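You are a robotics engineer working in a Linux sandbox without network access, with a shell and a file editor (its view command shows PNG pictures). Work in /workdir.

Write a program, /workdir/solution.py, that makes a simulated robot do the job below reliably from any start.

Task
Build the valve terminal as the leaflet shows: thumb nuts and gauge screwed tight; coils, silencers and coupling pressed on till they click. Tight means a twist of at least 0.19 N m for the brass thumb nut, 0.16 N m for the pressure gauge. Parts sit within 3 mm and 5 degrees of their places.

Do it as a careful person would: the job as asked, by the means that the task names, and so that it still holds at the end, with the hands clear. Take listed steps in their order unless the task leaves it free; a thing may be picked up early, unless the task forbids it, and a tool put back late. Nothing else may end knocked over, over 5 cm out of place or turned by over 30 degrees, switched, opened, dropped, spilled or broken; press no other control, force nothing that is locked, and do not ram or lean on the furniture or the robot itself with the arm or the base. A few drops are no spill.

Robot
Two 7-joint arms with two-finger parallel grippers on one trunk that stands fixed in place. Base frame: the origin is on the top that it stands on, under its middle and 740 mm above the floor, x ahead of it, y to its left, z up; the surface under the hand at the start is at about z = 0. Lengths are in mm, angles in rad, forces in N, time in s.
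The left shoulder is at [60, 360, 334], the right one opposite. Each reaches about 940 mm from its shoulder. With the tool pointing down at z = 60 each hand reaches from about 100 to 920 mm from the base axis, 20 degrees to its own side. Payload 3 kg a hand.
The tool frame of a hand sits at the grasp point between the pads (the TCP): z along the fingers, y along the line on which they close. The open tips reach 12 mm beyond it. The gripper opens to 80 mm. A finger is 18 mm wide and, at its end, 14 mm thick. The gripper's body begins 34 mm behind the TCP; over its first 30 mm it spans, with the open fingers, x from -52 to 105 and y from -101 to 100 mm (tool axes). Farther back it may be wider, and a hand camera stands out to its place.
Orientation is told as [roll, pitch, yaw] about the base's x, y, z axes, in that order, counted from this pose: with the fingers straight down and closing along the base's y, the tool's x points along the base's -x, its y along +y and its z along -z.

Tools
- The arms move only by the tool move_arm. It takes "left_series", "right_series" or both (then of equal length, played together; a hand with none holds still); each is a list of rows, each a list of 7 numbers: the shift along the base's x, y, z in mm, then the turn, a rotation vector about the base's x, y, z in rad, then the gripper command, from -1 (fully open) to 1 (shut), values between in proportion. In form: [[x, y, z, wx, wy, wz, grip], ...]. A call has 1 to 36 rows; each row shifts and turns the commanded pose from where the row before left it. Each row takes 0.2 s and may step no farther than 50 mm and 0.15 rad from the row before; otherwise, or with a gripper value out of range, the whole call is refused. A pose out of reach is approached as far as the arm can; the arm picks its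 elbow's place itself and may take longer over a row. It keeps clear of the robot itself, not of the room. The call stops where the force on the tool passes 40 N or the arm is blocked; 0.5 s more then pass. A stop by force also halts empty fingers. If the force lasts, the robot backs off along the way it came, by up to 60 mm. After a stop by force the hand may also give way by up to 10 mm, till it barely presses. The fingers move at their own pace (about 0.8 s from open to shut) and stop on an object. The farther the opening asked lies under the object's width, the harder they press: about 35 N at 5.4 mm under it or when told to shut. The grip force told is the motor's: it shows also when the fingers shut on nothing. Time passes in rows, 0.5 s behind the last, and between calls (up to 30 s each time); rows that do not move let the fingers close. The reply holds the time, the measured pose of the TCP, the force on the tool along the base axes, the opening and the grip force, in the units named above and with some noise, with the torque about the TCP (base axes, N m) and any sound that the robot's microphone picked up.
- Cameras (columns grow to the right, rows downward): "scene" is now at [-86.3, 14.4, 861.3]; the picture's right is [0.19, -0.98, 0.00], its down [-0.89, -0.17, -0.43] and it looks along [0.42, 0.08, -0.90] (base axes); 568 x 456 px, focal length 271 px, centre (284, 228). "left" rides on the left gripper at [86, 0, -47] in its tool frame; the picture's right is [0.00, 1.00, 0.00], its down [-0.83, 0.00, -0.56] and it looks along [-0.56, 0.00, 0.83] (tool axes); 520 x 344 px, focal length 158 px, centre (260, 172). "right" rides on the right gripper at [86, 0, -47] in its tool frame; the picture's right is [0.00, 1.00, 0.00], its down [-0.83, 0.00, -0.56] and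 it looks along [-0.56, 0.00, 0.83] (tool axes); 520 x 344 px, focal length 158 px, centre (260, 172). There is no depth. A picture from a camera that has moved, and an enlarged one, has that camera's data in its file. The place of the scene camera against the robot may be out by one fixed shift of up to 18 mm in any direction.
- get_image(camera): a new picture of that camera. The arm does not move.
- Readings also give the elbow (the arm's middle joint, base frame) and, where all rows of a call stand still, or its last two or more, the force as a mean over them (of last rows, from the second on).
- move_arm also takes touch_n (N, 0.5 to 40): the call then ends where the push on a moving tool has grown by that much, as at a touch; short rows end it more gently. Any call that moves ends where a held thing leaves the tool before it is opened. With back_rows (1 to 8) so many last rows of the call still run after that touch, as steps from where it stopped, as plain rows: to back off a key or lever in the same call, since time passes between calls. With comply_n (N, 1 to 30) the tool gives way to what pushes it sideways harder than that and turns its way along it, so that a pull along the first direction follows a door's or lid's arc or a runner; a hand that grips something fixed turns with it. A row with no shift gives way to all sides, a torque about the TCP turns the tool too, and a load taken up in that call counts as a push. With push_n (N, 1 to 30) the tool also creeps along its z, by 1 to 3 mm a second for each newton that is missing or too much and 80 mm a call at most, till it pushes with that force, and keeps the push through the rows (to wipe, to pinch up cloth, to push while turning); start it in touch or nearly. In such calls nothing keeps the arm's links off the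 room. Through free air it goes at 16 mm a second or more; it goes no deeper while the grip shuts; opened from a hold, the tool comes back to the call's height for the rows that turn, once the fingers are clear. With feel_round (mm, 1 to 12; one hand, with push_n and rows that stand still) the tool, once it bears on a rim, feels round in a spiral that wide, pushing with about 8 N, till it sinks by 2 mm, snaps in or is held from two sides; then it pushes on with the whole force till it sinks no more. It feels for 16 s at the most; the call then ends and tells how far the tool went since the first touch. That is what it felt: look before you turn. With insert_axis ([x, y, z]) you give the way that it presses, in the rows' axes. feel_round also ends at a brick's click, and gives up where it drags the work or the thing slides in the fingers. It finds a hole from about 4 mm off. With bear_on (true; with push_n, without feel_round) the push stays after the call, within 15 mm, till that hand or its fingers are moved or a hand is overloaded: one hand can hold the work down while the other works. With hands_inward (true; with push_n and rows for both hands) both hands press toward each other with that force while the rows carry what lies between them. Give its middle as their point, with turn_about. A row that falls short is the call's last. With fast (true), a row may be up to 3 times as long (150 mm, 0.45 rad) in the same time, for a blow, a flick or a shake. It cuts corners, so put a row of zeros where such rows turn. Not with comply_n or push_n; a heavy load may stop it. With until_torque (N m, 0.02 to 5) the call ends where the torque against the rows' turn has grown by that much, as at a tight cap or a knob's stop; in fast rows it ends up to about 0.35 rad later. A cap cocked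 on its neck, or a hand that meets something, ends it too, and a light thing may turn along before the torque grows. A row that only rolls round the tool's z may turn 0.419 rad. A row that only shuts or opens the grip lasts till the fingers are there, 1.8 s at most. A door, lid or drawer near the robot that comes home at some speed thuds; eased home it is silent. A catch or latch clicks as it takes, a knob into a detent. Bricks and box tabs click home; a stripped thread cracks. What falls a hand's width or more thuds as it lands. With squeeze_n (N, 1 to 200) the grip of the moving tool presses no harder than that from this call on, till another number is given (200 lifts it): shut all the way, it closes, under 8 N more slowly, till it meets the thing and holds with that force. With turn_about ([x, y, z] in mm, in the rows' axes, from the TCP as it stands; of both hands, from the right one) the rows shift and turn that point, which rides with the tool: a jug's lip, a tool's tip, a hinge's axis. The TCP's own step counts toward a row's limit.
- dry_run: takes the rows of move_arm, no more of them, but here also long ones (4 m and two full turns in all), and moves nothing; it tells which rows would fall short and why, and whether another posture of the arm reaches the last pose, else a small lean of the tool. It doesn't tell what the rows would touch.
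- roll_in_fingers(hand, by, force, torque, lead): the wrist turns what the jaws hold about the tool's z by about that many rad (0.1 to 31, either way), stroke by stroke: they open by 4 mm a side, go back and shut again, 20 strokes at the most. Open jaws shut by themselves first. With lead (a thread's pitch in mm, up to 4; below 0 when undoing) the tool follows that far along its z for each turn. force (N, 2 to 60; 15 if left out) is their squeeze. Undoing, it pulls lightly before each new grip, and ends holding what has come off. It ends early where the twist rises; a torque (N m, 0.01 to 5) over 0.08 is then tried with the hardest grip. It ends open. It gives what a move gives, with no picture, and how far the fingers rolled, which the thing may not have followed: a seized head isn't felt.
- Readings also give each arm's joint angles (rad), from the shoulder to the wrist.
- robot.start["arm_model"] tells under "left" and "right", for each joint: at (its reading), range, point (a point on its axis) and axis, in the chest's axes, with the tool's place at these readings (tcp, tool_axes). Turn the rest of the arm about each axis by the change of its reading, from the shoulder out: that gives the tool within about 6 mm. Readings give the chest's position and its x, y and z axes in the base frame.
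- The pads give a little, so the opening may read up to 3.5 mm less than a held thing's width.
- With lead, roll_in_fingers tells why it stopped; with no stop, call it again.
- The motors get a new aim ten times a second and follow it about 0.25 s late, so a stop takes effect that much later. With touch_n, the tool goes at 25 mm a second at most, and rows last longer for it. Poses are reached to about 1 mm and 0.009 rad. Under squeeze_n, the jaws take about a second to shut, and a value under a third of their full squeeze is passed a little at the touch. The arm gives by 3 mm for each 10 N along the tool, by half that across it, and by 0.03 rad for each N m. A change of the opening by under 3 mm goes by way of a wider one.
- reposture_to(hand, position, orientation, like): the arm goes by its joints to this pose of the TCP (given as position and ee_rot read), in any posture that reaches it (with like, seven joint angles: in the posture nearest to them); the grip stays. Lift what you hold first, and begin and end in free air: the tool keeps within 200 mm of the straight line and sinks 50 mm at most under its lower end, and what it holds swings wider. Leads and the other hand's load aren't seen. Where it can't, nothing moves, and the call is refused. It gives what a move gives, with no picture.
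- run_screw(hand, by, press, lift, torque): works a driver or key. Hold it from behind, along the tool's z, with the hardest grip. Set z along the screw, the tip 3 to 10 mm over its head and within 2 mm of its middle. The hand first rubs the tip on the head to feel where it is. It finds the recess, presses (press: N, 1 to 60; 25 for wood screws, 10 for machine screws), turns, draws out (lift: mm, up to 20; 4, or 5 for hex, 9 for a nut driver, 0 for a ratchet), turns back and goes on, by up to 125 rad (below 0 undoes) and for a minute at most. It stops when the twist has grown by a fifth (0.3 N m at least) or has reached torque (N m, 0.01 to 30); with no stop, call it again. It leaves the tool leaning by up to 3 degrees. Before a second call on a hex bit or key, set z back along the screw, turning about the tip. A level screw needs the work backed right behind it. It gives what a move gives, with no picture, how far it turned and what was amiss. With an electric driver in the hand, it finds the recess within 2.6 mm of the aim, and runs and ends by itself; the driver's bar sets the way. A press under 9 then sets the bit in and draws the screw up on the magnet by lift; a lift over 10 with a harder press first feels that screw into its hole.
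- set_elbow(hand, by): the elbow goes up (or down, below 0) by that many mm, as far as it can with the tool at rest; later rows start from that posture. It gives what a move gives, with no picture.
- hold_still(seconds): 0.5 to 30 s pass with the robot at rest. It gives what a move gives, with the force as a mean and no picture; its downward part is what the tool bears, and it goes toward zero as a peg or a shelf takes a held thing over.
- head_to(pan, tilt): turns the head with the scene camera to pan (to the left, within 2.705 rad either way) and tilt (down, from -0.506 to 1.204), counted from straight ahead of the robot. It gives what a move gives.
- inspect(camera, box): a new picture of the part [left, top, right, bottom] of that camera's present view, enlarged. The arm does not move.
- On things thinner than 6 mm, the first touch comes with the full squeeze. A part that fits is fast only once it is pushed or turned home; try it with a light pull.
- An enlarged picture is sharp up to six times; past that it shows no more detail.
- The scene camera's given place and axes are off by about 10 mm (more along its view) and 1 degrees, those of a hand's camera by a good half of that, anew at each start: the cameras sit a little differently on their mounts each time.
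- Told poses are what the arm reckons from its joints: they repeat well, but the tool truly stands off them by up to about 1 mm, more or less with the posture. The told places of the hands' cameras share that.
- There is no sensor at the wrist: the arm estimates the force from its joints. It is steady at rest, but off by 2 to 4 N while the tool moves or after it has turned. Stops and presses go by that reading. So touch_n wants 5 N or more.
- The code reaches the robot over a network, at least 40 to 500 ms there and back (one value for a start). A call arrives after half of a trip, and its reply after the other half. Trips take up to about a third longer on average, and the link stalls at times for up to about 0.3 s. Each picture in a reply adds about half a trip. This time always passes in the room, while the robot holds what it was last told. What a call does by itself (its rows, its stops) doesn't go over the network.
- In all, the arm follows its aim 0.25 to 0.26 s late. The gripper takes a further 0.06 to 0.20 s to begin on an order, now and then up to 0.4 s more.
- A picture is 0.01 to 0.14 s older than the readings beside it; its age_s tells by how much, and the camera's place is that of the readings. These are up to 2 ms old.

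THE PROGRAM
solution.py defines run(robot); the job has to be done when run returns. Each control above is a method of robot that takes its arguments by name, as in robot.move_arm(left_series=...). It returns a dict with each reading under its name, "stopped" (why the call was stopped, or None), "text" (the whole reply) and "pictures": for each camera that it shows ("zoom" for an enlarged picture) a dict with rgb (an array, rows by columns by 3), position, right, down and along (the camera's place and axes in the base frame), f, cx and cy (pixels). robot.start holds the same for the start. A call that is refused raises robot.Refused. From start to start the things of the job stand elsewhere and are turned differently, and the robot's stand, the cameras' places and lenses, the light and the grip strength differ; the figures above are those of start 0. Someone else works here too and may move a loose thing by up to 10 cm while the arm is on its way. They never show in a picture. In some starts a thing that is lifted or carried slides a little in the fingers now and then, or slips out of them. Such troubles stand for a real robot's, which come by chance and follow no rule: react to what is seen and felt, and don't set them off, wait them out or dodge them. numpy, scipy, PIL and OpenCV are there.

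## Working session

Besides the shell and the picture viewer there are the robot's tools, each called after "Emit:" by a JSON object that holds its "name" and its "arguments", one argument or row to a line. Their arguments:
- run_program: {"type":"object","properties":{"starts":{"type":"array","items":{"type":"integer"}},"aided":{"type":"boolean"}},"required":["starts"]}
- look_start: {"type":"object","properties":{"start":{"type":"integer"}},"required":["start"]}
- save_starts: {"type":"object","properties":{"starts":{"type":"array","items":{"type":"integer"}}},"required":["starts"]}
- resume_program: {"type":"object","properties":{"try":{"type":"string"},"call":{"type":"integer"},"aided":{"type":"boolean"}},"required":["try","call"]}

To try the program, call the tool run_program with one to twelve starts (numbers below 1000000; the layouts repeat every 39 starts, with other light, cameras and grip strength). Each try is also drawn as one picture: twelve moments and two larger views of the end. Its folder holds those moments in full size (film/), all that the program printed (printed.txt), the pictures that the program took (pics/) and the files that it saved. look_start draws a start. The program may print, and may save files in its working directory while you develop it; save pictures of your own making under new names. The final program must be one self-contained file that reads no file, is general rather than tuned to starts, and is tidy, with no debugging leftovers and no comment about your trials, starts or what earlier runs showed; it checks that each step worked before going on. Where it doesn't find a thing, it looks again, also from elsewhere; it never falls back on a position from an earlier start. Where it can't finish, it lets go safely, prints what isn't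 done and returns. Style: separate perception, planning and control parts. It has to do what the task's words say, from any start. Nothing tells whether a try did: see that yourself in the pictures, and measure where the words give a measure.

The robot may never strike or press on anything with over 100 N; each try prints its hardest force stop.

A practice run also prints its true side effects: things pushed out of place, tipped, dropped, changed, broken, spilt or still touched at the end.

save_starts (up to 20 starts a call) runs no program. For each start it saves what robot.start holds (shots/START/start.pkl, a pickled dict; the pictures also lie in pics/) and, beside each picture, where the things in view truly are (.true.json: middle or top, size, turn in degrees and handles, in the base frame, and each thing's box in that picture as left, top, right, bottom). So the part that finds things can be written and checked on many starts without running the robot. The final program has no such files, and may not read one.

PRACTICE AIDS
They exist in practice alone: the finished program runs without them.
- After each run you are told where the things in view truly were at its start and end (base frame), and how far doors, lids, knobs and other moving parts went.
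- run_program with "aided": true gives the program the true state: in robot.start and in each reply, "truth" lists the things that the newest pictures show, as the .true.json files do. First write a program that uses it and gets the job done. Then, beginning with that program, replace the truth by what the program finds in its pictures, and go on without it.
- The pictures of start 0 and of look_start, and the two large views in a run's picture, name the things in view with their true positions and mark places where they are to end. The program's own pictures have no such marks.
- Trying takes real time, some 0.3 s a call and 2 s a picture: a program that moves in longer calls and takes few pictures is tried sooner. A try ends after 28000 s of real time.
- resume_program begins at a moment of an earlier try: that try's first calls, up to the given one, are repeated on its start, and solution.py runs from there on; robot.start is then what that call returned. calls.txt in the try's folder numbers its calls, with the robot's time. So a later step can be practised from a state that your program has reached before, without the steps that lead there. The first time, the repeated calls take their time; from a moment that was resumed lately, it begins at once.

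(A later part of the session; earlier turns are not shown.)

```bash
cd /workdir && cat src/e_control.py
```

```text
# ======================================================================================================================
# Control
# ======================================================================================================================

class Mishap(Exception):
    """Something did not go as it was meant to."""


class Camera:
    """One of the robot's cameras. Its correction leads from the pose that it tells to its true one."""

    def __init__(self, robot, name):
        picture = robot.start["pictures"][name]
        self.robot, self.name, self.correction = robot, name, np.eye(4)
        self.focal, self.centre = picture["f"], np.array([picture["cx"], picture["cy"]])
        self.size = np.array(np.shape(picture["rgb"])[1::-1])

    def views(self, told, points, zoom, screens):
        """Pictures, enlarged about so many times or more, that together show the points."""
        local = carried(inv(told @ self.correction), points)
        pixels = np.clip(self.centre + self.focal * local[:, :2] / np.maximum(local[:, 2:], 1), 0, self.size)
        low, span = pixels.min(0), np.ptp(pixels, axis=0)
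        counts = np.maximum(np.ceil(span * zoom / self.size), 1).astype(int)
        half = self.size * np.clip(np.max((span / counts + 4) / self.size), 1 / 6, 1) / 2
        views = []
        for index in np.ndindex(*counts):
            middle = np.clip(low + (np.array(index) + 0.5) * span / counts, half, self.size - half)
            reply = self.robot.inspect(camera=self.name, box=[round(x) for x in (*(middle - half), *(middle + half))])
            views.append(View(reply["pictures"]["zoom"], self.correction, screens))
        return views


class Arm:
    """One arm with its gripper and its camera."""

    NOTCH = np.array([1, 1, 1, 0.0087, 0.0087, 0.0087])  # the finest shifts and turns that the arm makes

    def __init__(self, robot, side):
        self.robot, self.side, self.links, self.camera = robot, side, Kinematics(side), Camera(robot, side)
        self.read(robot.start)
        self.mount = inv(self.tool) @ camera_pose(robot.start["pictures"][side])
        self.aim, self.asked, self.grasp = self.tool, 80.0, None

    @property
    def load(self):
        return self.grasp.load if self.grasp else None

    def read(self, reply):
        turn = Rotation.from_euler("xyz", reply[self.side + "_ee_rot"]).as_rotvec()
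        self.tool = pose(reply[self.side + "_position"], turn) @ tool_pose((0, 0, 0), 0)
        self.joints, self.opening = np.array(reply[self.side + "_joint angles"]), reply[self.side + "_opening"]
        return reply

    def look(self, points, zoom=1.0):
        screens = [(fingers(self.opening) + HAND_BODY[:1], self.tool)]
        return self.camera.views(self.tool @ self.mount, points, zoom, screens)

    def rows(self, tools, openings=()):
        """The rows that lead through the poses, rounded as the robot does, but so that the errors don't add up."""
        totals = np.cumsum([np.concatenate(difference(a, b)) for a, b in zip([self.aim, *tools], tools)], 0)
        steps = np.diff(np.c_[totals[:, :3].round(1), totals[:, 3:].round(3)], axis=0, prepend=0)
        return np.c_[steps, 1 - np.r_[openings, [self.asked] * (len(tools) - len(openings))] / 40].tolist()

    def play(self, tools, openings=(), **options):
        """One call of move_arm. Its rows count from the commanded pose, which lies within a notch of the tool."""
        reply = self.read(self.robot.move_arm(**{self.side + "_series": self.rows(tools, openings)}, **options))
        slack = np.clip(np.concatenate(difference(self.tool, tools[-1])), -self.NOTCH, self.NOTCH)
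        self.aim = self.tool if reply["stopped"] else moved(self.tool, slack[:3], slack[3:])
        return reply

    def follow(self, tools, **options):
        """Goes through closely spaced poses."""
        while tools:
            tools = [each for a, b in zip([self.aim, *tools], tools) for each in between(a, b, 49, 0.147)]
            chunk, tools = tools[:36], tools[36:]
            reply = self.play(chunk, **options)
            shift, turn = difference(self.tool, chunk[-1])
            if reply["stopped"] or norm(shift) > 8 or norm(turn) > 0.06:
                raise Mishap(f"the {self.side} arm stopped short: {reply['stopped'] or 'out of reach'}")

    def move(self, *goals):
        """Goes straight through poses in free air, leaning the tool where the arm needs that."""
        tools = through(self.aim, goals, 30)
        self.follow(self.links.trace(self.joints, tools, self.load) or tools)

    def settle(self, goal, point=(0, 0, 0), **options):
        """Goes to a pose, then notch by notch till a point in the tool's frame is as near to its place as can be."""
        self.follow(between(self.aim, goal, 4 if options else 25), **options)
        for _ in range(3):
            notches = np.r_[carried(goal, point) - carried(self.tool, point), difference(self.tool, goal)[1]] / self.NOTCH
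            steps = np.where(np.abs(notches) > 0.64, np.round(notches) + 0.15 * np.sign(notches), 0) * self.NOTCH
            if not steps.any():
                break
            self.follow([moved(self.tool, steps[:3], steps[3:])], **options)

    def lower(self, goal):
        """Goes to a pose slowly, stopping at a touch."""
        self.settle(goal, touch_n=8)

    def rise(self, height=CLEAR_HEIGHT):
        goal = lifted(self.aim, self.load, height)
        if goal[2, 3] > self.tool[2, 3] + 3:
            self.move(goal)

    def grip(self, opening):
        self.asked = min(opening, 80.0)
        self.play([self.aim])

    def holds(self):
        return self.grasp is not None and -3.5 < self.opening - self.grasp.width < 2.5

    def take(self, grasp):
        self.grip(0)
        self.grasp = grasp
        if not self.holds():
            raise Mishap(f"the fingers closed to {self.opening} mm instead of {grasp.width} mm")

    def release(self, opening):
        self.grasp = None
        self.grip(opening)

    def press(self, force, seconds, **options):
        """Presses straight down with a force, creeping on till it meets something. Tells whether it clicked."""
        text = self.play([self.aim] * min(int(seconds / 0.2) + 1, 36), push_n=force, insert_axis=[0, 0, -1], **options)["text"]
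        return any(line.startswith("heard") and ("snap" in line or "click" in line) for line in text.splitlines())

    def rolled(self, angle, sink=0.0, pace=0.41):
        count = int(abs(angle) / pace) + 1
        return [moved(self.aim, (0, 0, -sink * k / count), (0, 0, angle * k / count)) for k in range(1, count + 1)]

    def screw(self, angle, torque, pace=0.41):
        """Turns what the fingers hold down its thread. Gives how far it turned, and whether the torque stopped it."""
        before = heading_of(self.tool)
        stopped = self.play(self.rolled(-angle, angle / (2 * PI) * THREAD_PITCH, pace), until_torque=torque)["stopped"]
        if stopped and "torque" not in stopped:
            raise Mishap(f"the {self.side} arm stopped short: {stopped}")
        return angle / 2 + wrapped(before - heading_of(self.tool) - angle / 2), bool(stopped)

    def regrip(self, goal, opening):
        """Opens the fingers, turns the tool back to a pose against the way of screwing, and shuts them again."""
        tools = [self.aim, *self.rolled(wrapped(heading_of(goal) - heading_of(self.aim) - 2) + 2), goal]
        stopped = self.play([*tools, goal], [opening] * len(tools))["stopped"]
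        if stopped:
            raise Mishap(f"the {self.side} arm stopped short: {stopped}")

    def reaches(self, tools):
        samples = [tools[k] for k in np.unique(np.linspace(0, len(tools) - 1, 36).round().astype(int))]
        try:
            return "every row is in reach" in self.robot.dry_run(**{self.side + "_series": self.rows(samples)})["text"]
        except self.robot.Refused:
            return False

    def swing(self, goal, room, then=()):
        """Goes to a pose by a free way, if there is one from the present posture."""
        ways = routes(self.links, self.joints, self.tool, goal, then, room, max(self.opening, self.asked), self.load)
        for tools, onward in itertools.islice(ways, 4):
            if self.reaches(tools + onward):
                self.follow(tools)
                return True
        return False

    def reposture(self, tool, joints):
        angles = Rotation.from_matrix((tool @ tool_pose((0, 0, 0), 0))[:3, :3]).as_euler("xyz")
        try:
            reply = self.robot.reposture_to(hand=self.side, position=tool[:3, 3].tolist(), orientation=angles.tolist(),
                                            like=joints.tolist())
        except self.robot.Refused:
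            return False
        self.read(reply)
        self.aim = self.tool
        if reply["stopped"]:
            raise Mishap(f"the {self.side} arm stopped short: {reply['stopped']}")
        return True

    def travel(self, goal, room, then=()):
        """Goes to a pose in free air, in a posture from which the arm gets on through the poses that come then."""
        self.rise()
        if self.swing(goal, room, then):
            return
        links, opening, load = self.links, max(self.opening, self.asked), self.load
        useful = (each for each in stagings(links, goal, load)
                  if any(routes(links, each[1], each[0], goal, then, room, opening, load)))
        for staging, joints in itertools.islice(useful, 5):
            self.swing(staging_pose(links, self.tool, links.polar(staging)[1], load, abs(self.joints[4]) > 1.7), room)
            sweep = links.sweep(self.joints, joints)
            if (min(lowest(tool, load) for tool in sweep) > CLEAR_HEIGHT - 5 and room.is_free(sweep, opening, load)
                    and self.reposture(staging, joints) and self.swing(goal, room, then)):
                return
        raise Mishap(f"the {self.side} arm finds no way to {goal[:3, 3].round()}")

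    def park(self, room):
        """Goes aside, with the shoulder turned so that it leaves the other arm the most room."""
        goal = parking_pose(self.side)
        self.travel(goal, room)
        self.reposture(goal, np.array([-2.6, -0.3, 0.3, 2.4, 0.1, 1.1, 0]))
```

```bash
cd /workdir && cat src/f_job.py
```

```text
# ======================================================================================================================
# The job
# ======================================================================================================================

def around(point, reach, height=0.0):
    """The corners of a box on the table round a point."""
    return np.array([*point[:2], height / 2]) + CORNERS * (reach, reach, height / 2)


class Job:
    """Works through the leaflet's steps with one arm at a time, while the other waits at the side."""

    ATTEMPTS = 12

    def __init__(self, robot):
        self.robot, self.scene = robot, Camera(robot, "scene")
        self.arms = {side: Arm(robot, side) for side in SIDES}
        self.arm = self.bench = self.planner = None
        self.aim = self.last_seen = None
        self.agenda, self.astray, self.failures = list(agenda()), False, 0

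    # Getting to know the bench ----------------------------------------------------------------------------------------

    def overview(self, pan, points):
        self.robot.head_to(pan=pan, tilt=1.2)
        told = camera_pose(self.robot.get_image(camera="scene")["pictures"]["scene"])
        screens = MAST_SCREENS + [each for arm in self.arms.values() for each in arm.links.screens(arm.joints)]
        return self.scene.views(told, points, 4.2, screens)

    def sight_manifold(self):
        """Finds the manifold with the scene camera. Gives it, the head's pan and the views."""
        region = np.array([350, 0, 0]) + CORNERS * (270, 700, 0)
        for pan, yaws in ((0, 3), (0.5, 105), (-0.5, 105)):
            views = self.overview(pan, region)
            manifold = find_manifold(views, region.min(0), region.max(0), 0.03 * np.arange(-yaws, yaws + 1))
            if manifold and manifold.match > 0.5:
                return manifold, pan, views
        raise Mishap("the manifold was not found")

    def calibrate_hand(self, arm, manifold):
        """Finds how a hand's camera sits on its mount. Gives the manifold's pose as that arm measures it, or None."""
        room = Room([Thing(SURROUNDINGS, manifold), usual_leaflet(manifold)])
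        top = carried(manifold, MANIFOLD.solids[0].middle + CORNERS * (80, 125, 14))
        views, sightings = [], []
        for tool in calibration_poses(arm.links, manifold):
            if arm.swing(tool, room):
                view, = arm.look(top)
                yaws = bearing(manifold[:3, 0]) + 0.03 * np.arange(-1, 2)
                sighting = find_manifold([view], top.min(0) - 30, top.max(0) + 30, yaws)
                views.append(view)
                if sighting:
                    sightings.append((view, sighting.pose))
        arm.park(room)
        arm.camera.correction, measured = calibrate_closely(views, sightings, manifold) or (np.eye(4), None)
        return measured

    def prepare(self):
        """Parks the arms, calibrates the cameras on the manifold, and takes stock of the bench."""
        for arm in self.arms.values():
            arm.rise(308)
            arm.move(drawn_in(arm.links, arm.aim, 420))
            arm.park(Room([]))
        sighting, self.pan, views = self.sight_manifold()
        frames, rough = {}, raised(sighting.pose, -sighting.pose[2, 3])
        for arm in sorted(self.arms.values(), key=lambda arm: arm.links.polar(rough)[0]):
            frame = self.calibrate_hand(arm, next(iter(frames.values()), rough))
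            if frame is not None:
                frames[arm.side] = frame
        if not frames:
            raise Mishap("neither hand's camera made out the manifold")
        self.bench = Bench(frames)
        self.planner = Planner(self.bench)
        self.scene.correction = calibrate(views, [(views[0], sighting.pose)], self.bench.frame, 0.01)[0]
        views = self.overview(self.pan, self.bench.spots)
        behind = around(carried(self.bench.frame, (280, 0, 0)), 280)
        leaflet = find_leaflet(Ground(views, behind.min(0), behind.max(0)), self.bench.frame)
        self.bench.fixed.append(leaflet or usual_leaflet(self.bench.frame))
        self.bench.take_stock(views, self.bench.spots)

    def use(self, side):
        """Makes one arm, or none, the working one, after parking the one that has worked so far."""
        if self.arm and self.arm.side != side:
            self.arm.park(self.planner.room())
        self.arm = self.arms.get(side)

    def look_over(self, point, heading=0.0):
        """Takes stock round a point with a hand's camera."""
        room, busy = self.planner.room(), self.arm and self.arm.side
        options = [(cost + (side != busy), side, tool) for side, links in self.planner.arms.items()
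                   for cost, tool in itertools.islice(lookouts(links, point * (1, 1, 0), heading, room), 2)]
        self.bench.seen |= norm(self.bench.spots[:, :2] - point[:2], axis=1) < 40
        for _, side, tool in sorted(options, key=lambda option: option[0]):
            self.use(side)
            self.arm.asked = 80.0
            try:
                self.arm.travel(tool, room)
            except Mishap as mishap:
                print(f"looking about: {mishap}")
                continue
            self.bench.take_stock(self.arm.look(around(point, 200, 50), 1.9), around(point, 240))
            return

    def search(self):
        """Looks about ever more widely, pausing after each look. A part that has gone astray is looked for first."""
        if self.astray:
            self.look_over(self.last_seen, heading_of(self.arm.tool))
            self.astray = False
        yield
        if self.last_seen is not None:
            for heading in (PI / 2, -PI / 2):
                self.look_over(self.last_seen, heading)
                yield
            self.use(None)
            self.bench.seen[:] = False
            self.bench.take_stock(self.overview(self.pan, self.bench.spots), self.bench.spots)
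            yield
        for heading in (0.0, PI):
            while (spot := blind_spot(self.bench.spots[~self.bench.seen], self.bench.frame)) is not None:
                self.look_over(spot, heading)
                yield
            self.bench.seen[:] = heading > 0

    # Taking a part ----------------------------------------------------------------------------------------------------

    def choose(self, step, things):
        """A plan for one of the things that the step can use, else for one that is in the way of these."""
        busy, parts = self.arm and self.arm.side, [thing for thing in things if thing.kind in PARTS]
        wanted = [thing for thing in parts if thing.kind is step.part]
        plan = (self.planner.plan(step, [thing for thing in parts if thing.middle[2] > MANIFOLD_TOP + 1], busy)
                or self.planner.plan(step, wanted, busy) or self.planner.drag(wanted))
        for reach in (35, 110):
            plan = plan or self.planner.plan(step, [thing for thing in parts if thing.kind is not step.part and any(
                gaps(each.kind.solids, carried(inv(each.pose), thing.points())).min() < reach
                for each in self.bench.loose if each.kind is step.part)], busy)
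        if wanted and not plan:
            self.last_seen = wanted[0].middle
        return plan

    def go_above(self, plan):
        self.use(plan.side)
        self.aim, self.last_seen, self.arm.asked = plan.pick.tool, plan.thing.middle, min(plan.pick.opening, 80.0)
        self.arm.travel(lifted(self.aim, plan.grasp and plan.grasp.load), self.planner.room(), then=[self.aim])

    def approach(self, step):
        """Brings a hand over a part for the step. Gives a plan made from a close look at it, and that look."""
        for _ in self.search():
            for _ in range(4):
                plan = self.choose(step, self.bench.loose)
                if not plan:
                    break
                self.go_above(plan)
                views = self.arm.look(np.vstack([around(plan.thing.middle, 65, 30), plan.thing.points()]))
                found = self.bench.take_stock(views, around(plan.thing.middle, 170), close=True)
                plan = self.choose(step, [thing for thing in found if norm(thing.middle - plan.thing.middle) < 35])
                if plan and plan.side == self.arm.side:
                    if norm(difference(self.aim, plan.pick.tool)[1]) > 0.15:
                        self.go_above(plan)
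                    return plan, views
        raise LookupError(f"no {step.part.name} was found that the hands can take")

    def drag(self, plan):
        """Presses on a part with the fingertips and draws it over the table."""
        arm, tool = self.arm, plan.pick.tool
        arm.move(lifted(tool), raised(tool, 10))
        arm.lower(raised(tool, 4))
        arm.press(7, 1.4)
        arm.play(between(arm.aim, moved(arm.aim, plan.drag), 5), push_n=7)
        self.bench.loose.remove(plan.thing)
        self.bench.loose.append(Thing(plan.thing.kind, moved(plan.thing.pose, plan.drag)))
        arm.rise()

    def fetch(self, plan, views):
        """Takes up a part, after a last look from just above it."""
        arm, thing = self.arm, plan.thing
        hover = lifted(plan.pick.tool, height=thing.points()[:, 2].max() + 8)
        arm.move(lifted(hover), hover)
        close = arm.look(carried(thing.pose, thing.kind.middle + CORNERS * (thing.kind.size / 2 + 10)))
        latest = fit_pose(close, thing, ON_LEVEL, self.bench.built())
        if latest.match < 0.4 or norm(latest.middle - thing.middle) > 3:
            raise Mishap(f"the {thing.kind.name} is not where it was seen")
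        change = fit_pose(views + close, latest, ON_LEVEL, self.bench.built(), reach=1.5).pose @ inv(thing.pose)
        if not thing.kind.period and thing.tilt() < 0.3:
            change = pose(carried(change, thing.middle) - thing.middle)
        arm.move(change @ hover)
        arm.lower(change @ plan.pick.tool)
        arm.take(plan.grasp._replace(load=squared(as_held(Thing(thing.kind, change @ thing.pose), arm.tool))))
        self.bench.loose.remove(thing)
        self.failures = 0
        arm.move(raised(arm.aim, 4), raised(arm.aim, 15), lifted(arm.aim, arm.load))

    # Putting it on ----------------------------------------------------------------------------------------------------

    def check_load(self):
        """Looks how the part sits in the fingers."""
        arm, kind = self.arm, self.arm.load.kind
        if not arm.holds():
            raise Mishap(f"the {kind.name} has left the fingers")
        corners = carried(arm.load.pose, kind.middle + CORNERS * (kind.size / 2 + 8))
        load = fit_load(arm.look(carried(arm.tool, corners)), arm.tool, arm.load)
        if load.match > 0.3:
            arm.grasp = arm.grasp._replace(load=load)

    def carry(self, choose_place, above):
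        """Carries the part to just above a place, looking at it on the way and choosing anew if it has slid."""
        arm = self.arm
        for _ in range(3):
            place, load = choose_place(), arm.load
            if place.tool is None:
                return None
            self.aim = place.tool
            arm.travel(lifted(raised(place.tool, above), load), self.planner.room(), then=[place.tool])
            arm.move(raised(place.tool, above + 12))
            self.check_load()
            shift, turn = difference(load.pose, arm.load.pose)
            if norm(shift) < 2 and norm(turn) < 0.05:
                place = place._replace(tool=place.tool @ load.pose @ inv(arm.load.pose))
                arm.settle(raised(place.tool, above), arm.load.pose[:3, 3])
                return place
        raise Mishap(f"the {arm.load.kind.name} keeps sliding in the fingers")

    def set_down(self):
        """Sets the part down in a free place, from which it is easier to take."""
        arm = self.arm
        place = self.carry(lambda: self.planner.resting(arm.side, arm.grasp), 5)
        if not place:
            raise Mishap(f"there is no place to set the {arm.load.kind.name} down")
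        arm.press(6, 1.2)
        thing = Thing(arm.load.kind, arm.tool @ arm.load.pose)
        arm.release(place.opening)
        self.bench.loose.append(thing)
        self.last_seen = thing.middle
        arm.rise()

    def insert(self, step):
        """Pushes the part from just above its seat onto it, or onto the beginning of its thread."""
        arm, part = self.arm, step.part

        def short():
            return (arm.tool @ arm.load.pose)[2, 3] - step.seat[2, 3] - part.thread

        engaged = (part.entry - part.thread) / 2
        clicked, before = False, np.inf
        while not clicked and 1 < short() < before - 1:
            before, clicked = short(), arm.press(8, short() / 12 + 0.8, comply_n=3)
        if not clicked and short() > engaged:
            clicked = arm.press(10, 1, feel_round=3)
        for force in (16, 24, 30) if part.clicks else ():
            if not clicked and short() < engaged:
                clicked = arm.press(force, 1.5, comply_n=3)
        if not clicked and (part.clicks or short() > engaged):
            raise Mishap(f"the {part.name} stays {short():.1f} mm short of its seat")

    def sight_on_seat(self, step):
        """The part as the hand's camera sees it on its seat or on its thread. None if it does not show there."""
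        seat, part = self.bench.seat(step, self.arm.side), step.part
        views = self.arm.look(carried(seat, part.middle + CORNERS * (part.size / 2 + 14)))
        return fit_seated(views, Thing(part, seat), [each for each in self.bench.built()
                                                     if each is not self.bench.on_seat(step)])

    def confirm(self, step):
        """Makes sure that the part is on its seat, looking from other sides if need be."""
        arm, seat = self.arm, self.bench.seat(step, self.arm.side)
        self.last_seen, self.astray = seat[:3, 3], True
        arm.rise()
        others = lookouts(arm.links, seat[:3, 3], heading_of(arm.tool) + PI / 2, self.planner.room())
        for _, tool in [(0, arm.aim), *itertools.islice(others, 0, 4, 3)]:
            if tool is not arm.aim:
                arm.travel(tool, self.planner.room())
            if self.sight_on_seat(step):
                self.bench.seated.append(Thing(step.part, raised(seat, step.part.thread)))
                self.astray = False
                return True
        raise Mishap(f"the {step.part.name} is not seen on its seat")

    def put_on(self, step):
        """Gets a part and puts it on. Tells whether it did, or only moved a part to get at it better."""
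        if not (self.arm and self.arm.grasp):
            plan, views = self.approach(step)
            if not plan.grasp:
                self.drag(plan)
                return False
            self.fetch(plan, views)
        arm, part = self.arm, step.part
        place = arm.load.kind is part and self.failures < 2 and self.carry(
            lambda: self.planner.seating(arm.side, step, arm.grasp), part.entry - part.thread + 5)
        if not place:
            self.set_down()
            return False
        self.insert(step)
        arm.release(place.opening)
        return self.confirm(step)

    # Screwing ---------------------------------------------------------------------------------------------------------

    def grip_on_thread(self, step, height):
        """Grips the part where it stands on its thread, at a height over its seat. Gives the way to turn it."""
        stroke = self.planner.stroke(step, self.arm and self.arm.side)
        if not stroke:
            raise LookupError(f"neither hand can turn the {step.part.name}")
        self.use(stroke.side)
        arm, self.aim, self.arm.asked = self.arm, stroke.tool, stroke.opening
        sweep = [moved(stroke.tool, turn=(0, 0, -angle)) for angle in np.linspace(0, stroke.angle, 4)]
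        arm.travel(lifted(stroke.tool), self.planner.room(), then=sweep)
        arm.settle(raised(stroke.tool, height + 16))
        arm.lower(raised(stroke.tool, height))
        arm.grip(0)
        if abs(arm.opening - step.part.widths[1]) > 3.5:
            raise Mishap(f"the fingers closed to {arm.opening} mm on the {step.part.name}")
        return stroke

    def run_down(self, step, stroke, gap):
        """Turns the gripped part till, by the count of its turns, only a gap is left under it."""
        arm, thing = self.arm, self.bench.on_seat(step)
        while (height := thing.pose[2, 3] - step.seat[2, 3]) > gap + 0.05:
            turned, stopped = arm.screw(min(stroke.angle, (height - gap) / THREAD_PITCH * 2 * PI), 0.45)
            thing.pose = raised(thing.pose, -turned / (2 * PI) * THREAD_PITCH)
            arm.regrip(raised(stroke.tool, thing.pose[2, 3] - step.seat[2, 3]), stroke.opening)
            if stopped and turned < 0.8:
                break

    def tighten(self, step, stroke):
        """Turns the gripped part slowly till, twice in a row, a fresh grip at once meets more than the twist asked.

        The arm's reading of the twist wanders, hence the margin. It shrinks if the pads slip before it is reached.
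        """
        arm, firm, total = self.arm, 0, 0.0
        while firm < 2 and total < 4 * PI:
            margin = np.interp(total, (PI, 3 * PI), (0.14, 0.03))
            turned, stopped = arm.screw(min(stroke.angle, 2.0), TIGHT[step.part] + margin, pace=0.1)
            firm, total = firm + 1 if stopped and turned < 0.6 else 0, total + max(turned, 0.3)
            arm.regrip(stroke.tool, stroke.opening)
        return firm == 2

    def screw(self, step, tight):
        """Screws a part down till it nearly bears on its seat, and then tight if asked."""
        thing = self.bench.on_seat(step)
        stroke = self.grip_on_thread(step, thing.pose[2, 3] - step.seat[2, 3])
        self.run_down(step, stroke, 0.3)
        firm = tight and self.tighten(step, stroke)
        self.arm.grip(stroke.opening)
        self.arm.rise()
        seen = self.sight_on_seat(step)
        if seen and seen.pose[2, 3] > step.seat[2, 3] + 1.5:
            thing.pose = seen.pose
            raise Mishap(f"the {step.part.name} stays {seen.pose[2, 3] - step.seat[2, 3]:.1f} mm over its seat")
        if tight and not firm:
            raise Mishap(f"the twist on the {step.part.name} does not rise to {TIGHT[step.part]} N m")
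        return True

    # The whole --------------------------------------------------------------------------------------------------------

    def recover(self, mishap):
        """Backs away after a mishap, with open fingers unless they still hold their part."""
        print(f"trying again: {mishap}")
        arm = self.arm
        if not arm:
            return
        if self.aim is not None:
            self.planner.setbacks.append((arm.side, self.aim))
        self.failures += 1
        if arm.grasp and not arm.holds():
            self.last_seen, self.astray = arm.tool[:3, 3], True
        if arm.asked == 0 and not arm.holds():
            arm.release(arm.opening + 8)
        arm.play(between(arm.aim, lifted(arm.aim, arm.load), 15))

    def persist(self, action, *arguments):
        """Repeats an action until it tells that it has worked."""
        for _ in range(self.ATTEMPTS):
            try:
                if action(*arguments):
                    return
            except (Mishap, self.robot.Refused) as mishap:
                self.recover(mishap)
        raise LookupError("too many attempts have failed")

    def build(self):
        while self.agenda:
            work, step = self.agenda[0]
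            self.last_seen = None
            if work == PUT_ON:
                self.persist(self.put_on, step)
            else:
                self.persist(self.screw, step, work == TIGHTEN)
            self.agenda.pop(0)

    def withdraw(self):
        """Sets down what the hand may still hold, and parks the arm."""
        if self.arm and self.arm.grasp:
            self.set_down()
        self.use(None)
        return True


def run(robot):
    job = Job(robot)
    for stage in ((job.prepare, job.build), (lambda: job.persist(job.withdraw),)):
        try:
            for action in stage:
                action()
        except (Mishap, LookupError, robot.Refused) as trouble:
            print(f"giving up: {trouble}")
    for work, step in job.agenda:
        print(f"not done: {work} the {step.part.name}")
```

```bash
cd /workdir && cat src/c_perception.py
```

```text
# ======================================================================================================================
# Perception
# ======================================================================================================================

def colour_shares(colours):
    """How much each colour (1 = the table's grey) is pale, dark, yellow, green, red and blue, along a new first axis."""
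    hsv = cv2.cvtColor(colours.reshape(-1, 1, 3).astype(np.float32), cv2.COLOR_RGB2HSV)
    hue, saturation, value = hsv.reshape(-1, 3).T
    vivid = ramp(saturation, 0.25, 0.42) * ramp(saturation * value, 0.07, 0.15)
    dark = (1 - vivid) * (1 - ramp(value, 0.38, 0.6))
    hues = [vivid * ((hue - low) % 360 < width) for low, width in ((22, 58), (80, 100), (290, 92), (180, 110))]
    return np.stack([1 - vivid - dark, dark, *hues]).reshape(6, *colours.shape[:-1])


def camera_pose(picture):
    """Where a picture says that it was taken from: x to its right, y down, z along the view."""
    frame = pose(picture["position"])
    axes = np.array([picture["right"], picture["down"], picture["along"]], float).T
    frame[:3, :3] = Rotation.from_matrix(axes).as_matrix()
    return frame


class View:
    """A picture with its camera. Screens, (solids, pose) each, are the parts of the robot that stand in the way."""

    def __init__(self, picture, correction, screens):
        self.told = camera_pose(picture)
        self.pose = self.told @ correction
        self.focal, self.centre = picture["f"], np.array([picture["cx"], picture["cy"]]) - 0.5
        rgb = cv2.GaussianBlur(np.asarray(picture["rgb"], np.float32), (0, 0), 0.6)
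        coarse = rgb[2::4, 2::4]
        pixels = np.indices(coarse.shape[:2])[::-1].reshape(2, -1).T * 4 + 2
        targets = carried(self.pose, np.c_[pixels - self.centre, np.full(len(pixels), self.focal)])
        free = np.ones(len(pixels), bool)
        for solids, frame in screens:
            free &= cast(solids, carried(inv(frame), self.pose[:3, 3]), carried(inv(frame), targets))[1] < 0
        free = cv2.erode(free.reshape(coarse.shape[:2]).astype(np.uint8), np.ones((3, 3), np.uint8))
        grey = (free > 0) & (coarse.min(2) > 0.72 * coarse.max(2)) & (coarse.min(2) > 45)
        table = np.median(coarse[grey], axis=0) if grey.sum() > 50 else np.full(3, 150, np.float32)
        self.layers = np.dstack([rgb / table, cv2.resize(free, rgb.shape[1::-1], interpolation=cv2.INTER_NEAREST)])

    def sample(self, points):
        """The colours at a grid of points in the room, and whether the picture shows each."""
        local = carried(inv(self.pose), points)
        pixels = self.centre + self.focal * local[..., :2] / np.maximum(local[..., 2:], 1e-3)
        values = cv2.remap(self.layers, np.clip(pixels, -9, 9999).astype(np.float32), None, cv2.INTER_LINEAR)
        return values[..., :3], values[..., 3] > 0.99


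# Edges of a model that were looked for in a picture: the points (in the model's frame), the normals of the planes
# through the eye in which the picture has them, their weights (0 where none was found), and a pixel's size there.
Edges = namedtuple("Edges", "points normals weights grain")


def expected_edges(kind, eye, grain):
    """The points of a model at which the eye should see a change of colour, the way along and the way across the
    edge at each, and the colours on both sides."""
    lines = [outline(solid, eye) for solid in kind.solids]
    points, ways = (np.vstack(column) for column in zip(*lines))
    on_box = np.concatenate([np.full(len(line[0]), not solid.round) for solid, line in zip(kind.solids, lines)])
    across = unit(np.cross(points - eye, ways))
    offsets = np.array([-2 * grain, -0.08, 0, 0.08, 2 * grain])
    reach, met = cast(kind.solids, eye, (points + offsets[:, None, None] * across).reshape(-1, 3))
    reach, met = reach.reshape(5, -1), met.reshape(5, -1)
    colours = kind.colours[met]
    keep = ((1 - reach[2]) * norm(points - eye, axis=1) < 0.4) & (colours[0] == colours[1]) & (colours[3] == colours[4])
    keep &= (colours[1] != colours[3]) | on_box
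    return points[keep], ways[keep], across[keep], colours[1, keep], colours[3, keep]


def hidden(points, eye, things):
    """Which of the points lie behind one of the things."""
    behind = np.zeros(len(points), bool)
    for thing in things:
        back = inv(thing.pose)
        behind |= cast(thing.kind.solids, carried(back, eye), carried(back, points))[0] < 0.99
    return behind


def find_edges(view, kind, frame, reach, others=()):
    """Looks for the edges of a model within some reach of where its pose puts them. Other things may hide some."""
    eye = carried(inv(frame), view.pose[:3, 3])
    grain = max(carried(inv(view.pose) @ frame, kind.middle)[2], 40) / view.focal
    points, ways, across, before, behind = expected_edges(kind, eye, min(grain, 0.6))
    step = max(0.7 * grain, reach / 14)
    count = int(max(reach / step, 3)) + 5
    offsets = np.arange(-count, count + 1) * step
    lines = points[:, None] + offsets[:, None] * across[:, None]
    samples = [view.sample(carried(frame, lines + aside * ways[:, None])) for aside in (-0.4, 0, 0.4)]
    colours, shown = np.mean([sample[0] for sample in samples], 0), samples[1][1]
    if kind is MANIFOLD:  # its metal glares, and so do the dots on it
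        colours /= np.maximum(colours.max((1, 2), keepdims=True), 1)

    def likeness(wanted, other):
        shares = np.concatenate([colour_shares(colours), np.ones((1, *shown.shape))])
        rows = np.arange(len(points))
        unlike = np.where(((wanted == ANY) & (other != PALE))[:, None], 1 - 0.6 * shares[other, rows], 1)
        return shares[wanted, rows] * unlike * shown

    slope = norm(colours[:, 5:-1] + colours[:, 4:-2] - colours[:, 2:-4] - colours[:, 1:-5], axis=2) / 2
    left, middle, right = slope[:, :-2], slope[:, 1:-1], slope[:, 2:]
    contrast = middle / (colours[:, 4:-4].max(2) + 0.2)
    fitting = likeness(before, behind)[:, 1:-7] * likeness(behind, before)[:, 7:-1]
    merit = fitting * np.sqrt(np.minimum(contrast, 1)) * (1 - 0.5 * np.abs(offsets[4:-4]) / offsets[-5])
    merit *= (middle >= left) & (middle > right) & (contrast > 0.07) & (fitting > 0.15)
    best = (np.arange(len(points)), merit.argmax(1))
    peak = (left[best] - right[best]) / np.minimum(2 * (left[best] - 2 * middle[best] + right[best]), -1e-6)
    found = points + (offsets[4:-4][best[1]] + np.clip(peak, -0.5, 0.5) * step)[:, None] * across
    faint = (before == behind) | (np.isin(before, (PALE, ANY)) & np.isin(behind, (PALE, ANY)))
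    weights = (merit[best] > 0) * np.where(faint, 0.4, 1.0)
    keep = shown[:, count - 3:count + 4].all(1) & ~hidden(carried(frame, points), view.pose[:3, 3], others)
    return Edges(points[keep], unit(np.cross(found - eye, ways))[keep] @ frame[:3, :3].T, weights[keep], grain)


def fit_pose(views, thing, leeway, others=(), axes=np.eye(3), reach=4.0):
    """Refines the pose of a thing until its edges lie on those of the pictures.

    leeway: how far it may be off, as three shifts and three turns along the given axes.
    """
    kind, frame, leeway = thing.kind, thing.pose, np.array(leeway, float)
    change = np.zeros(6)
    for search in (reach, reach, reach / 2, 1.2, 0.8):
        edges = [find_edges(view, kind, frame, search, others) for view in views]
        points, normals, weights = (np.concatenate([each[k] for each in edges]) for k in range(3))
        if np.count_nonzero(weights) < 10:
            return Thing(kind, thing.pose, 0.0)
        eyes = np.concatenate([each.normals @ view.pose[:3, 3] for each, view in zip(edges, views)])
        tolerance = max(0.35, max(each.grain for each in edges))
        for scale in np.geomspace(max(search, tolerance), max(search / 4, 0.6 * tolerance), 5):
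            placed = carried(frame, points)
            misses = np.sum(normals * placed, 1) - eyes
            slopes = np.c_[normals @ axes, np.cross(placed - carried(frame, kind.middle), normals) @ axes]
            trust = weights / (1 + (misses / scale) ** 2) ** 2 / tolerance ** 2
            change -= np.linalg.solve(slopes.T * trust @ slopes + np.diag(leeway ** -2),
                                      slopes.T * trust @ misses + change / leeway ** 2)
            frame = moved(thing.pose, axes @ change[:3], axes @ change[3:], thing.middle)
    return Thing(kind, frame, np.mean((weights > 0) * (1 - ramp(np.abs(misses), tolerance, 2 * tolerance))))


def best_first(scored):
    return sorted(scored, key=lambda each: -each[0])


# A patch of one colour in a Ground: its middle cell, the bearing of its length, its area and all its cells.
Seed = namedtuple("Seed", "colour cell way area cells")


class Ground:
    """Pictures from one place, laid flat on a level plane as a map of colours in which things are recognised."""

    CELL = 1.25
    HALO, RIM = 6, 12  # the layers of merit behind those of the six colours
    NUDGES = np.array(list(itertools.product(range(-3, 4), repeat=2)))

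    def __init__(self, views, low, high, height=0.0):
        self.eye, self.low, self.height = views[0].pose[:3, 3], np.array(low[:2], float), height
        self.shape = tuple(np.ceil((np.array(high[:2]) - self.low) / self.CELL).astype(int))
        colours, self.shown = np.ones((*self.shape, 3), np.float32), np.zeros(self.shape, bool)
        rims = np.zeros(self.shape, np.float32)
        points = self.point(np.moveaxis(np.indices(self.shape), 0, -1))
        for view in views:
            tile, shown = view.sample(points)
            bright = np.log(tile.max(2) + 0.2)
            slope = np.hypot(cv2.Sobel(bright, -1, 1, 0), cv2.Sobel(bright, -1, 0, 1))
            colours[shown], rims[shown] = tile[shown], (slope * ~self.widened(~shown, 3))[shown]
            self.shown |= shown
        self.shares, self.brightness = colour_shares(colours), np.log(colours.max(2) + 0.2)
        self.merit = np.concatenate([1.6 * self.shares - 0.6, -0.8 * self.shares,
                                     [cv2.blur(ramp(rims, 0.1, 0.5), (2, 2)) * 0.6 - 0.2]]) * self.shown
        self.merit[PALE] = 0.7 * (self.shares[PALE] - 1) * self.shown
        self.open = self.shown.copy()

    def point(self, cells):
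        cells = np.asarray(cells)
        return np.concatenate([self.low + cells * self.CELL, np.full((*cells.shape[:-1], 1), self.height)], -1)

    def along_sight(self, points, z):
        """Where the lines of sight through the points cross a height."""
        rays = points - self.eye
        return self.eye + rays * (z - self.eye[2]) / np.minimum(rays[..., 2:], -1)

    def widened(self, mask, by):
        size = 2 * round(by / self.CELL) + 1
        return cv2.dilate(mask.astype(np.uint8), cv2.getStructuringElement(cv2.MORPH_ELLIPSE, (size, size))) > 0

    def render(self, thing):
        """The cells around a thing, the solid that each shows (-1 for none), and the height at which it does."""
        corners = (self.along_sight(carried(thing.pose, thing.kind.corners), self.height)[:, :2] - self.low) / self.CELL
        low = np.clip(corners.min(0) - 4, 0, np.array(self.shape) - 1).astype(int)
        high = np.clip(corners.max(0) + 5, low + 1, self.shape).astype(int)
        cells = np.moveaxis(np.indices(high - low), 0, -1) + low
        back = inv(thing.pose)
        reach, met = cast(thing.kind.solids, carried(back, self.eye), carried(back, self.point(cells).reshape(-1, 3)))
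        return cells, met.reshape(high - low), (self.eye[2] + reach * (self.height - self.eye[2])).reshape(high - low)

    def shows(self, points):
        """Which of the points lie in what the pictures show."""
        cells = np.round((self.along_sight(points, self.height)[:, :2] - self.low) / self.CELL).astype(int)
        inside = np.clip(cells, 0, np.array(self.shape) - 1)
        return self.shown[tuple(inside.T)] & (cells == inside).all(1)

    def explain(self, thing, margin=2.5):
        """Marks what a known thing covers, so that nothing else is recognised in it but on the manifold's metal."""
        cells, met, _ = self.render(thing)
        covered = (met >= 0) & ((thing.kind is not MANIFOLD) | (thing.kind.colours[met] != PALE))
        rows, columns = cells[self.widened(covered, margin)].T
        self.open[rows, columns] = False
        self.merit[:, rows, columns] = 0

    def score(self, thing, seed=None):
        """Slides a thing to where it covers its own colours best, beginning with its patch of the seed's colour on
        the seed. Gives the area that it explains there, and the thing."""
        cells, met, heights = self.render(thing)
        colours, body = thing.kind.colours[met], met >= 0
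        vivid = (colours != PALE) & (colours != ANY)
        anchor = vivid if seed is None else colours == seed.colour
        if anchor.sum() < 6 or (seed and anchor.sum() > 5 * seed.area):
            return 0.0, Thing(thing.kind, thing.pose, 0.0)
        outside = ~self.widened(body, 1.3)
        masks = [(colour, colours == colour) for colour in set(thing.kind.colours) - {PALE, ANY}]
        masks += [(self.HALO + colour, self.widened(mask, 3.8) & outside) for colour, mask in masks]
        masks += [(PALE, (colours == PALE) & ~self.widened(vivid, 1.3)),
                  (self.RIM, (colours != ANY) & self.widened(~body, 1.3))]
        spots = np.vstack([cells[mask] for _, mask in masks])
        layers = np.concatenate([np.full(mask.sum(), layer) for layer, mask in masks])
        shift = np.round(seed.cell - cells[anchor].mean(0)).astype(int) if seed else np.zeros(2, int)
        for _ in range(25):
            inside = ((spots + shift >= 3) & (spots + shift < np.array(self.shape) - 3)).all(1)
            places = (spots[inside] + shift) @ (self.shape[1], 1)
            totals = self.merit.take(layers[inside] * self.shown.size + places
                                     + (self.NUDGES @ (self.shape[1], 1))[:, None]).sum(1)
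            nudge = self.NUDGES[np.argmax(totals - 0.05 * norm(self.NUDGES, axis=1))]
            shift = shift + nudge
            if np.abs(nudge).max() < 3 or totals.max() < 0:
                break
        visible = self.open.take(places[(layers[inside] > PALE) & (layers[inside] < self.HALO)]).sum()
        nearness = (self.eye[2] - heights[vivid].mean()) / (self.eye[2] - self.height)
        frame = moved(thing.pose, (*(shift * self.CELL * nearness), 0))
        return totals.max(), Thing(thing.kind, frame, totals.max() / (max(visible, 0.5 * vivid.sum()) + 20))

    def polish(self, thing, swing):
        """The best score of a thing over ever finer turns about the vertical."""
        best = self.score(thing)
        while swing * thing.kind.size.max() > 2:
            tries = [moved(best[1].pose, turn=(0, 0, turn), about=best[1].middle) for turn in (-swing, swing)]
            best = best_first([best] + [self.score(Thing(thing.kind, frame)) for frame in tries])[0]
            swing /= 2
        return best

    def seeds(self, colour):
        """The patches of a colour that nothing explains yet, the largest first. Long thin yellow ones are tape."""
        mask = (self.shares[colour] > 0.5) & self.open
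        masks = [~self.widened(~self.widened(mask, 2.5), 2.5)]
        if colour == YELLOW:
            thick = self.widened(~self.widened(~(mask | self.holes(mask)), 6.3), 6.3)
            masks = [thick, mask & ~self.widened(thick, 1.3)]
        seeds = []
        for thin, mask in enumerate(masks):
            count, labels, stats, _ = cv2.connectedComponentsWithStats(mask.astype(np.uint8))
            for label, (left, top, width, height, area) in zip(range(1, count), stats[1:]):
                if area >= 12 and not (thin and max(width, height) * self.CELL > 60):
                    cells = np.argwhere(labels[top:top + height, left:left + width] == label) + (top, left)
                    way = bearing(np.linalg.eigh(np.cov(cells.T))[1][:, 1])
                    seeds.append(Seed(colour, cells.mean(0), way, area, cells))
        return sorted(seeds, key=lambda seed: -seed.area)

    def holes(self, mask):
        _, labels, stats, _ = cv2.connectedComponentsWithStats((~mask).astype(np.uint8), connectivity=4)
        return stats[labels, cv2.CC_STAT_AREA] * self.CELL ** 2 < 200

    def readings(self, seed, kinds, floors):
        """What a patch may be: for each kind and way of resting, the score and the thing; the best first."""
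        readings = []
        for kind in kinds:
            if seed.colour not in kind.colours:
                continue
            heights = floors(kind, self.along_sight(self.point(seed.cell), 20))
            for order, (floor, rest) in enumerate(itertools.product(heights, kind.rests)):
                period = kind.period if abs(rest[2, 2]) > 0.99 else 2 * PI
                spot = self.along_sight(self.point(seed.cell), floor + kind.middle[2])
                tries = [self.score(Thing(kind, pose((*spot[:2], floor), (0, 0, seed.way + yaw)) @ rest), seed)
                         for yaw in np.arange(0, max(period - 0.1, 0.1), PI / 6)]
                tries = [self.polish(thing, PI / 12 if period else 0)
                         for _, thing in best_first(tries)[:1 if order else 3] if thing.match > 0.2 * bool(order)]
                readings += [(area * (0.9 if order else 1.0), thing) for area, thing in best_first(tries)[:1]]
        return best_first(readings)

    def recognise(self, kinds, floors):
        """Goes through the coloured patches and gives, for each thing found, its likely readings."""
        found, strange = [], []
        for colour in (GREEN, RED, YELLOW, BLUE, DARK):
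            for seed in self.seeds(colour)[:25]:
                if self.open[tuple(seed.cells.T)].mean() < 0.4:
                    continue
                readings = [each for each in self.readings(seed, kinds, floors) if each[1].match > 0.42]
                if readings:
                    found.append([thing for area, thing in readings if area > 0.7 * readings[0][0]])
                    self.explain(readings[0][1])
                else:
                    strange.append(seed)
        for seed in strange:
            shadow = seed.colour == DARK and np.median(self.brightness[tuple(seed.cells.T)]) > np.log(0.47)
            if seed.area > 60 and self.open[tuple(seed.cells.T)].mean() > 0.6 and not shadow:
                found.append([Thing(CLUTTER, pose((*self.along_sight(self.point(seed.cell), 10)[:2], 0)), 0.0)])
        return found


def find_manifold(views, low, high, yaws):
    """Finds the manifold by the dark dots of its stations and its ports. None if it does not show.

    A camera that is off in height makes it look larger or smaller; it is then told as nearer or farther.
    """
    ground = Ground(views, low, high, MANIFOLD_TOP)
    darker = cv2.GaussianBlur(ground.brightness, (0, 0), 5.0) - cv2.GaussianBlur(ground.brightness, (0, 0), 1.6)
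    coloured = cv2.GaussianBlur(ground.shares[YELLOW:].sum(0), (0, 0), 4.0)
    dots, busy = np.clip(darker / 0.15, -1, 1) * ground.shown - 3 * coloured, ramp(np.abs(darker), 0.02, 0.15)
    spots = np.array([solid.middle for solid in MANIFOLD.solids if solid.colour != PALE])
    best = Thing(MANIFOLD, pose(), 0.0)
    steps = int(25 / (ground.eye[2] - MANIFOLD_TOP) / 0.025)
    for yaw, scale in itertools.product(yaws, 1 + 0.025 * np.arange(-steps, steps + 1)):
        total = np.zeros(ground.shape, np.float32)
        for layer, places in ((dots, spots), (-busy, spots + (0, 20, 0))):
            for row, column in carried(spin(yaw), places)[:, :2] * scale / ground.CELL:
                total += np.roll(layer, (-round(row), -round(column)), (0, 1))
        if total.max() / len(spots) > best.match:
            middle = ground.point(np.unravel_index(total.argmax(), ground.shape))
            middle = ground.eye + (middle - ground.eye) / scale - (0, 0, MANIFOLD_TOP)
            best = Thing(MANIFOLD, pose(middle, (0, 0, yaw)), total.max() / len(spots))
    return best if best.match > 0.35 else None


def find_leaflet(ground, manifold):
    """Finds the leaflet behind the manifold by the coloured parts in its pictures. None if it does not show."""
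    tries = []
    for seed in ground.seeds(BLUE):
        spot = ground.along_sight(ground.point(seed.cell), 48)
        if carried(inv(manifold), spot)[0] > 140 and seed.area > 200:
            for yaw in (-0.08, 0, 0.08):
                turn = spin(bearing(manifold[:3, 0]) + yaw)
                frame = pose((*spot[:2], 0)) @ turn @ pose((-25, 100, 0)) @ raised(LEAFLET.rests[0], -11.7)
                tries.append(ground.score(Thing(LEAFLET, frame), seed))
    thing = ground.polish(best_first(tries)[0][1], 0.04)[1] if tries else None
    return thing if thing and thing.match > 0.35 else None


def usual_leaflet(manifold):
    """A leaflet that stands close behind the manifold, to keep clear of as long as the true one has not been seen."""
    return Thing(LEAFLET, manifold @ pose((175, 25, -11.7)) @ LEAFLET.rests[0])


def calibrate(views, sightings, manifold, manifold_leeway):
    """Fits the camera's place on its mount, and the manifold's pose, to the dots in some views of it.

    It starts from rough sightings, (view, pose) each. Gives the correction to the told pose of the camera, the
    manifold's pose, and in how many views' worth of dots the edges then agree with the pictures.
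    """
    leeway = np.array([10, 10, 10, 0.015, 0.015, 0.015, manifold_leeway, manifold_leeway, manifold_leeway / 200])
    dots = np.array([solid.middle for solid in MANIFOLD.solids if solid.colour == DARK])

    def unpack(values):
        return pose(values[:3], values[3:6]), moved(manifold, (*values[6:8], 0), (0, 0, values[8]))

    def misses(values, matches):
        correction, frame = unpack(values)
        return np.concatenate([np.sum(normals * carried(inv(view.told @ correction) @ frame, points), 1) / grain
                               for view, points, normals, grain in matches] + [values / leeway / 2])

    def rough_match(view, sighting):
        sights = carried(inv(view.told) @ sighting, dots)
        return view, np.tile(dots, (2, 1)), np.vstack([unit(np.cross(sights, way)) for way in np.eye(3)[:2]]), 4.0

    def edge_match(view, frame, reach):
        edges = find_edges(view, MANIFOLD, frame, reach)
        keep = edges.weights == 1
        return view, edges.points[keep], edges.normals[keep] @ view.pose[:3, :3], edges.grain

    values, matches = np.zeros(9), [rough_match(*each) for each in sightings]
    for reach in (3.0, 2.0, 1.0, 1.0):
        values = least_squares(misses, values, x_scale=leeway, loss="soft_l1", args=(matches,)).x
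        correction, frame = unpack(values)
        for view in views:
            view.pose = view.told @ correction
        matches = [edge_match(view, frame, reach) for view in views]
    agreeing = np.sum(np.abs(misses(values, matches)[:-9]) < 1)
    return correction, frame, agreeing / (14 * len(dots))


def calibrate_closely(views, sightings, manifold):
    """The correction and the manifold's pose from close views, of which some may be sighted wrongly, or None."""
    tries = [(2.2, None)]
    for count in range(len(sightings), 1, -1):
        for some in itertools.combinations(sightings, count):
            if tries[-1][0] < max(0.85 * len(views), 2.5):
                *result, agreeing = calibrate(views, some, manifold, 30)
                tries.append((agreeing, result))
    return best_first(tries)[0][1]


ON_LEVEL = (5, 5, 0.1, 0.002, 0.002, 0.2)  # the leeway of a thing that rests on a known level
ANYHOW = (8, 8, 8, 0.25, 0.25, 0.25)


def best_fit(views, readings, others):
    """Of some readings of a thing, the one whose edges agree best with the views, refined."""
    fits = [fit_pose(views, reading, ON_LEVEL, others) for reading in readings[:5]]
    return best_first([(fit.match + 0.7 * reading.match + 0.08 * (fit.tilt() < 0.3), fit)
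                       for fit, reading in zip(fits, readings)])[0][1]


def fit_load(views, tool, load):
    """Where a held thing sits in the tool's frame, given where it was last known to."""
    expected = Thing(load.kind, tool @ load.pose)
    firm = fit_pose(views, expected, (0.12, 0.12, 0.04, 0.001, 0.002, 0.004), axes=tool[:3, :3], reach=1.5)
    tries = [(firm.match + 0.12, firm)]
    for along, deeper in ((0, 0), (0, 6), (-5, 3), (5, 3)) if firm.match < 0.75 else ():
        guess = Thing(load.kind, moved(expected.pose, tool[:3, :3] @ (along, 0, deeper)))
        slid = fit_pose(views, guess, (0.5, 0.12, 0.8, 0.001, 0.012, 0.004), axes=tool[:3, :3], reach=5.0)
        tries.append((slid.match, slid))
    best = best_first(tries)[0][1]
    return Thing(load.kind, inv(tool) @ best.pose, best.match)


def fit_seated(views, thing, others):
    """A part as the views show it on its seat, or above it on its thread. None if they do not show it there."""
    part = thing.kind
    leeway = (0.4, 0.4, 3 if part.thread else 0.4, 0.005, 0.005, 0.02)
    fits = [fit_pose(views, Thing(part, raised(thing.pose, height)), leeway, others, reach=3.0)
            for height in range(0, part.thread + 1, 3)]
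    best = max(fits, key=lambda fit: fit.match)
    shift = best.pose[:3, 3] - thing.pose[:3, 3]
    return best if best.match > 0.45 and norm(shift[:2]) < 2.5 and shift[2] < part.thread + 2 else None


class Bench:
    """What is known of the bench: the manifold, the parts seated on it, and all that lies or stands round it."""

    def __init__(self, frames):
        self.frames = frames  # the manifold's pose as each arm has measured it, the nearer arm's first
        self.frame = next(iter(frames.values()))
        self.fixed, self.keep_out = [Thing(MANIFOLD, self.frame)], [Thing(SURROUNDINGS, self.frame)]
        self.seated, self.loose = [], []
        area = surface(WORK_AREA, 25)
        self.spots = carried(self.frame, area[area[:, 2] == 0])
        self.seen = np.zeros(len(self.spots), bool)

    def things(self):
        return self.fixed + self.keep_out + self.seated + self.loose

    def seat(self, step, side):
        return self.frames[side] @ step.seat

    def on_seat(self, step):
        seat = self.frame @ step.seat
        return next((thing for thing in self.seated
                     if thing.kind is step.part and norm(thing.pose[:2, 3] - seat[:2, 3]) < 8), None)

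    def built(self):
        return self.fixed + self.seated

    def in_view(self, ground, points):
        return ground.shows(points) & ~hidden(points, ground.eye, self.built())

    def has_room_for(self, thing):
        return gaps([WORK_AREA], carried(inv(self.frame), [thing.middle * (1, 1, 0)]))[0] <= 0 and all(
            gaps(other.kind.solids, carried(inv(other.pose), [thing.middle]))[0] > 0 for other in self.built())

    def take_stock(self, views, points, close=False):
        """Renews what is known round the points. In close views each part is checked and measured by its edges.

        Gives the things that were found there.
        """
        ground = Ground(views, points.min(0), points.max(0))
        for thing in self.built():
            ground.explain(thing, 8 if thing.kind is LEAFLET else 3.5)

        def shown(thing):
            return self.in_view(ground, thing.points()[::5]).mean()

        found = []
        for readings in ground.recognise((*PARTS, HOLDER, CAP), self.floors):
            thing = readings[0]
            if close and thing.kind in PARTS:
                thing = best_fit(views, readings, self.built())
                if thing.match < 0.5:
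                    continue
            if shown(thing) > 0.6 and self.has_room_for(thing):
                found.append(thing)
        self.loose = found + [thing for thing in self.loose if shown(thing) < 0.9 and not any(
            other.kind is thing.kind and norm(other.middle - thing.middle) < 20 for other in found)]
        self.seen |= self.in_view(ground, self.spots) & self.in_view(ground, self.spots + (0, 0, 40))
        for thing in found:
            rail = Thing(RAIL, moved(self.frame, (thing.middle - self.frame[:3, 3]) * (1, 1, 0)))
            if thing.kind is PLATE and abs(thing.pose[2, 3] - RAIL_TOP) < 1 and all(
                    norm(rail.middle - other.middle) > 15 for other in self.keep_out):
                self.keep_out.append(rail)
        return found

    def floors(self, kind, point):
        """The heights of the levels on which a thing near a point may rest."""
        floors = [RAIL_TOP, 0] if kind is PLATE else [0]
        for thing in self.fixed[:1] + [thing for thing in self.seated if thing.kind.period]:
            body = thing.kind.solids[0]
            top = carried(thing.pose, body.middle + body.half)[2]
            if gaps([body], carried(inv(thing.pose), [(*point[:2], top)]))[0] < 15 + top / 2:
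                floors.append(round(top))
        return list(dict.fromkeys(floors))
```

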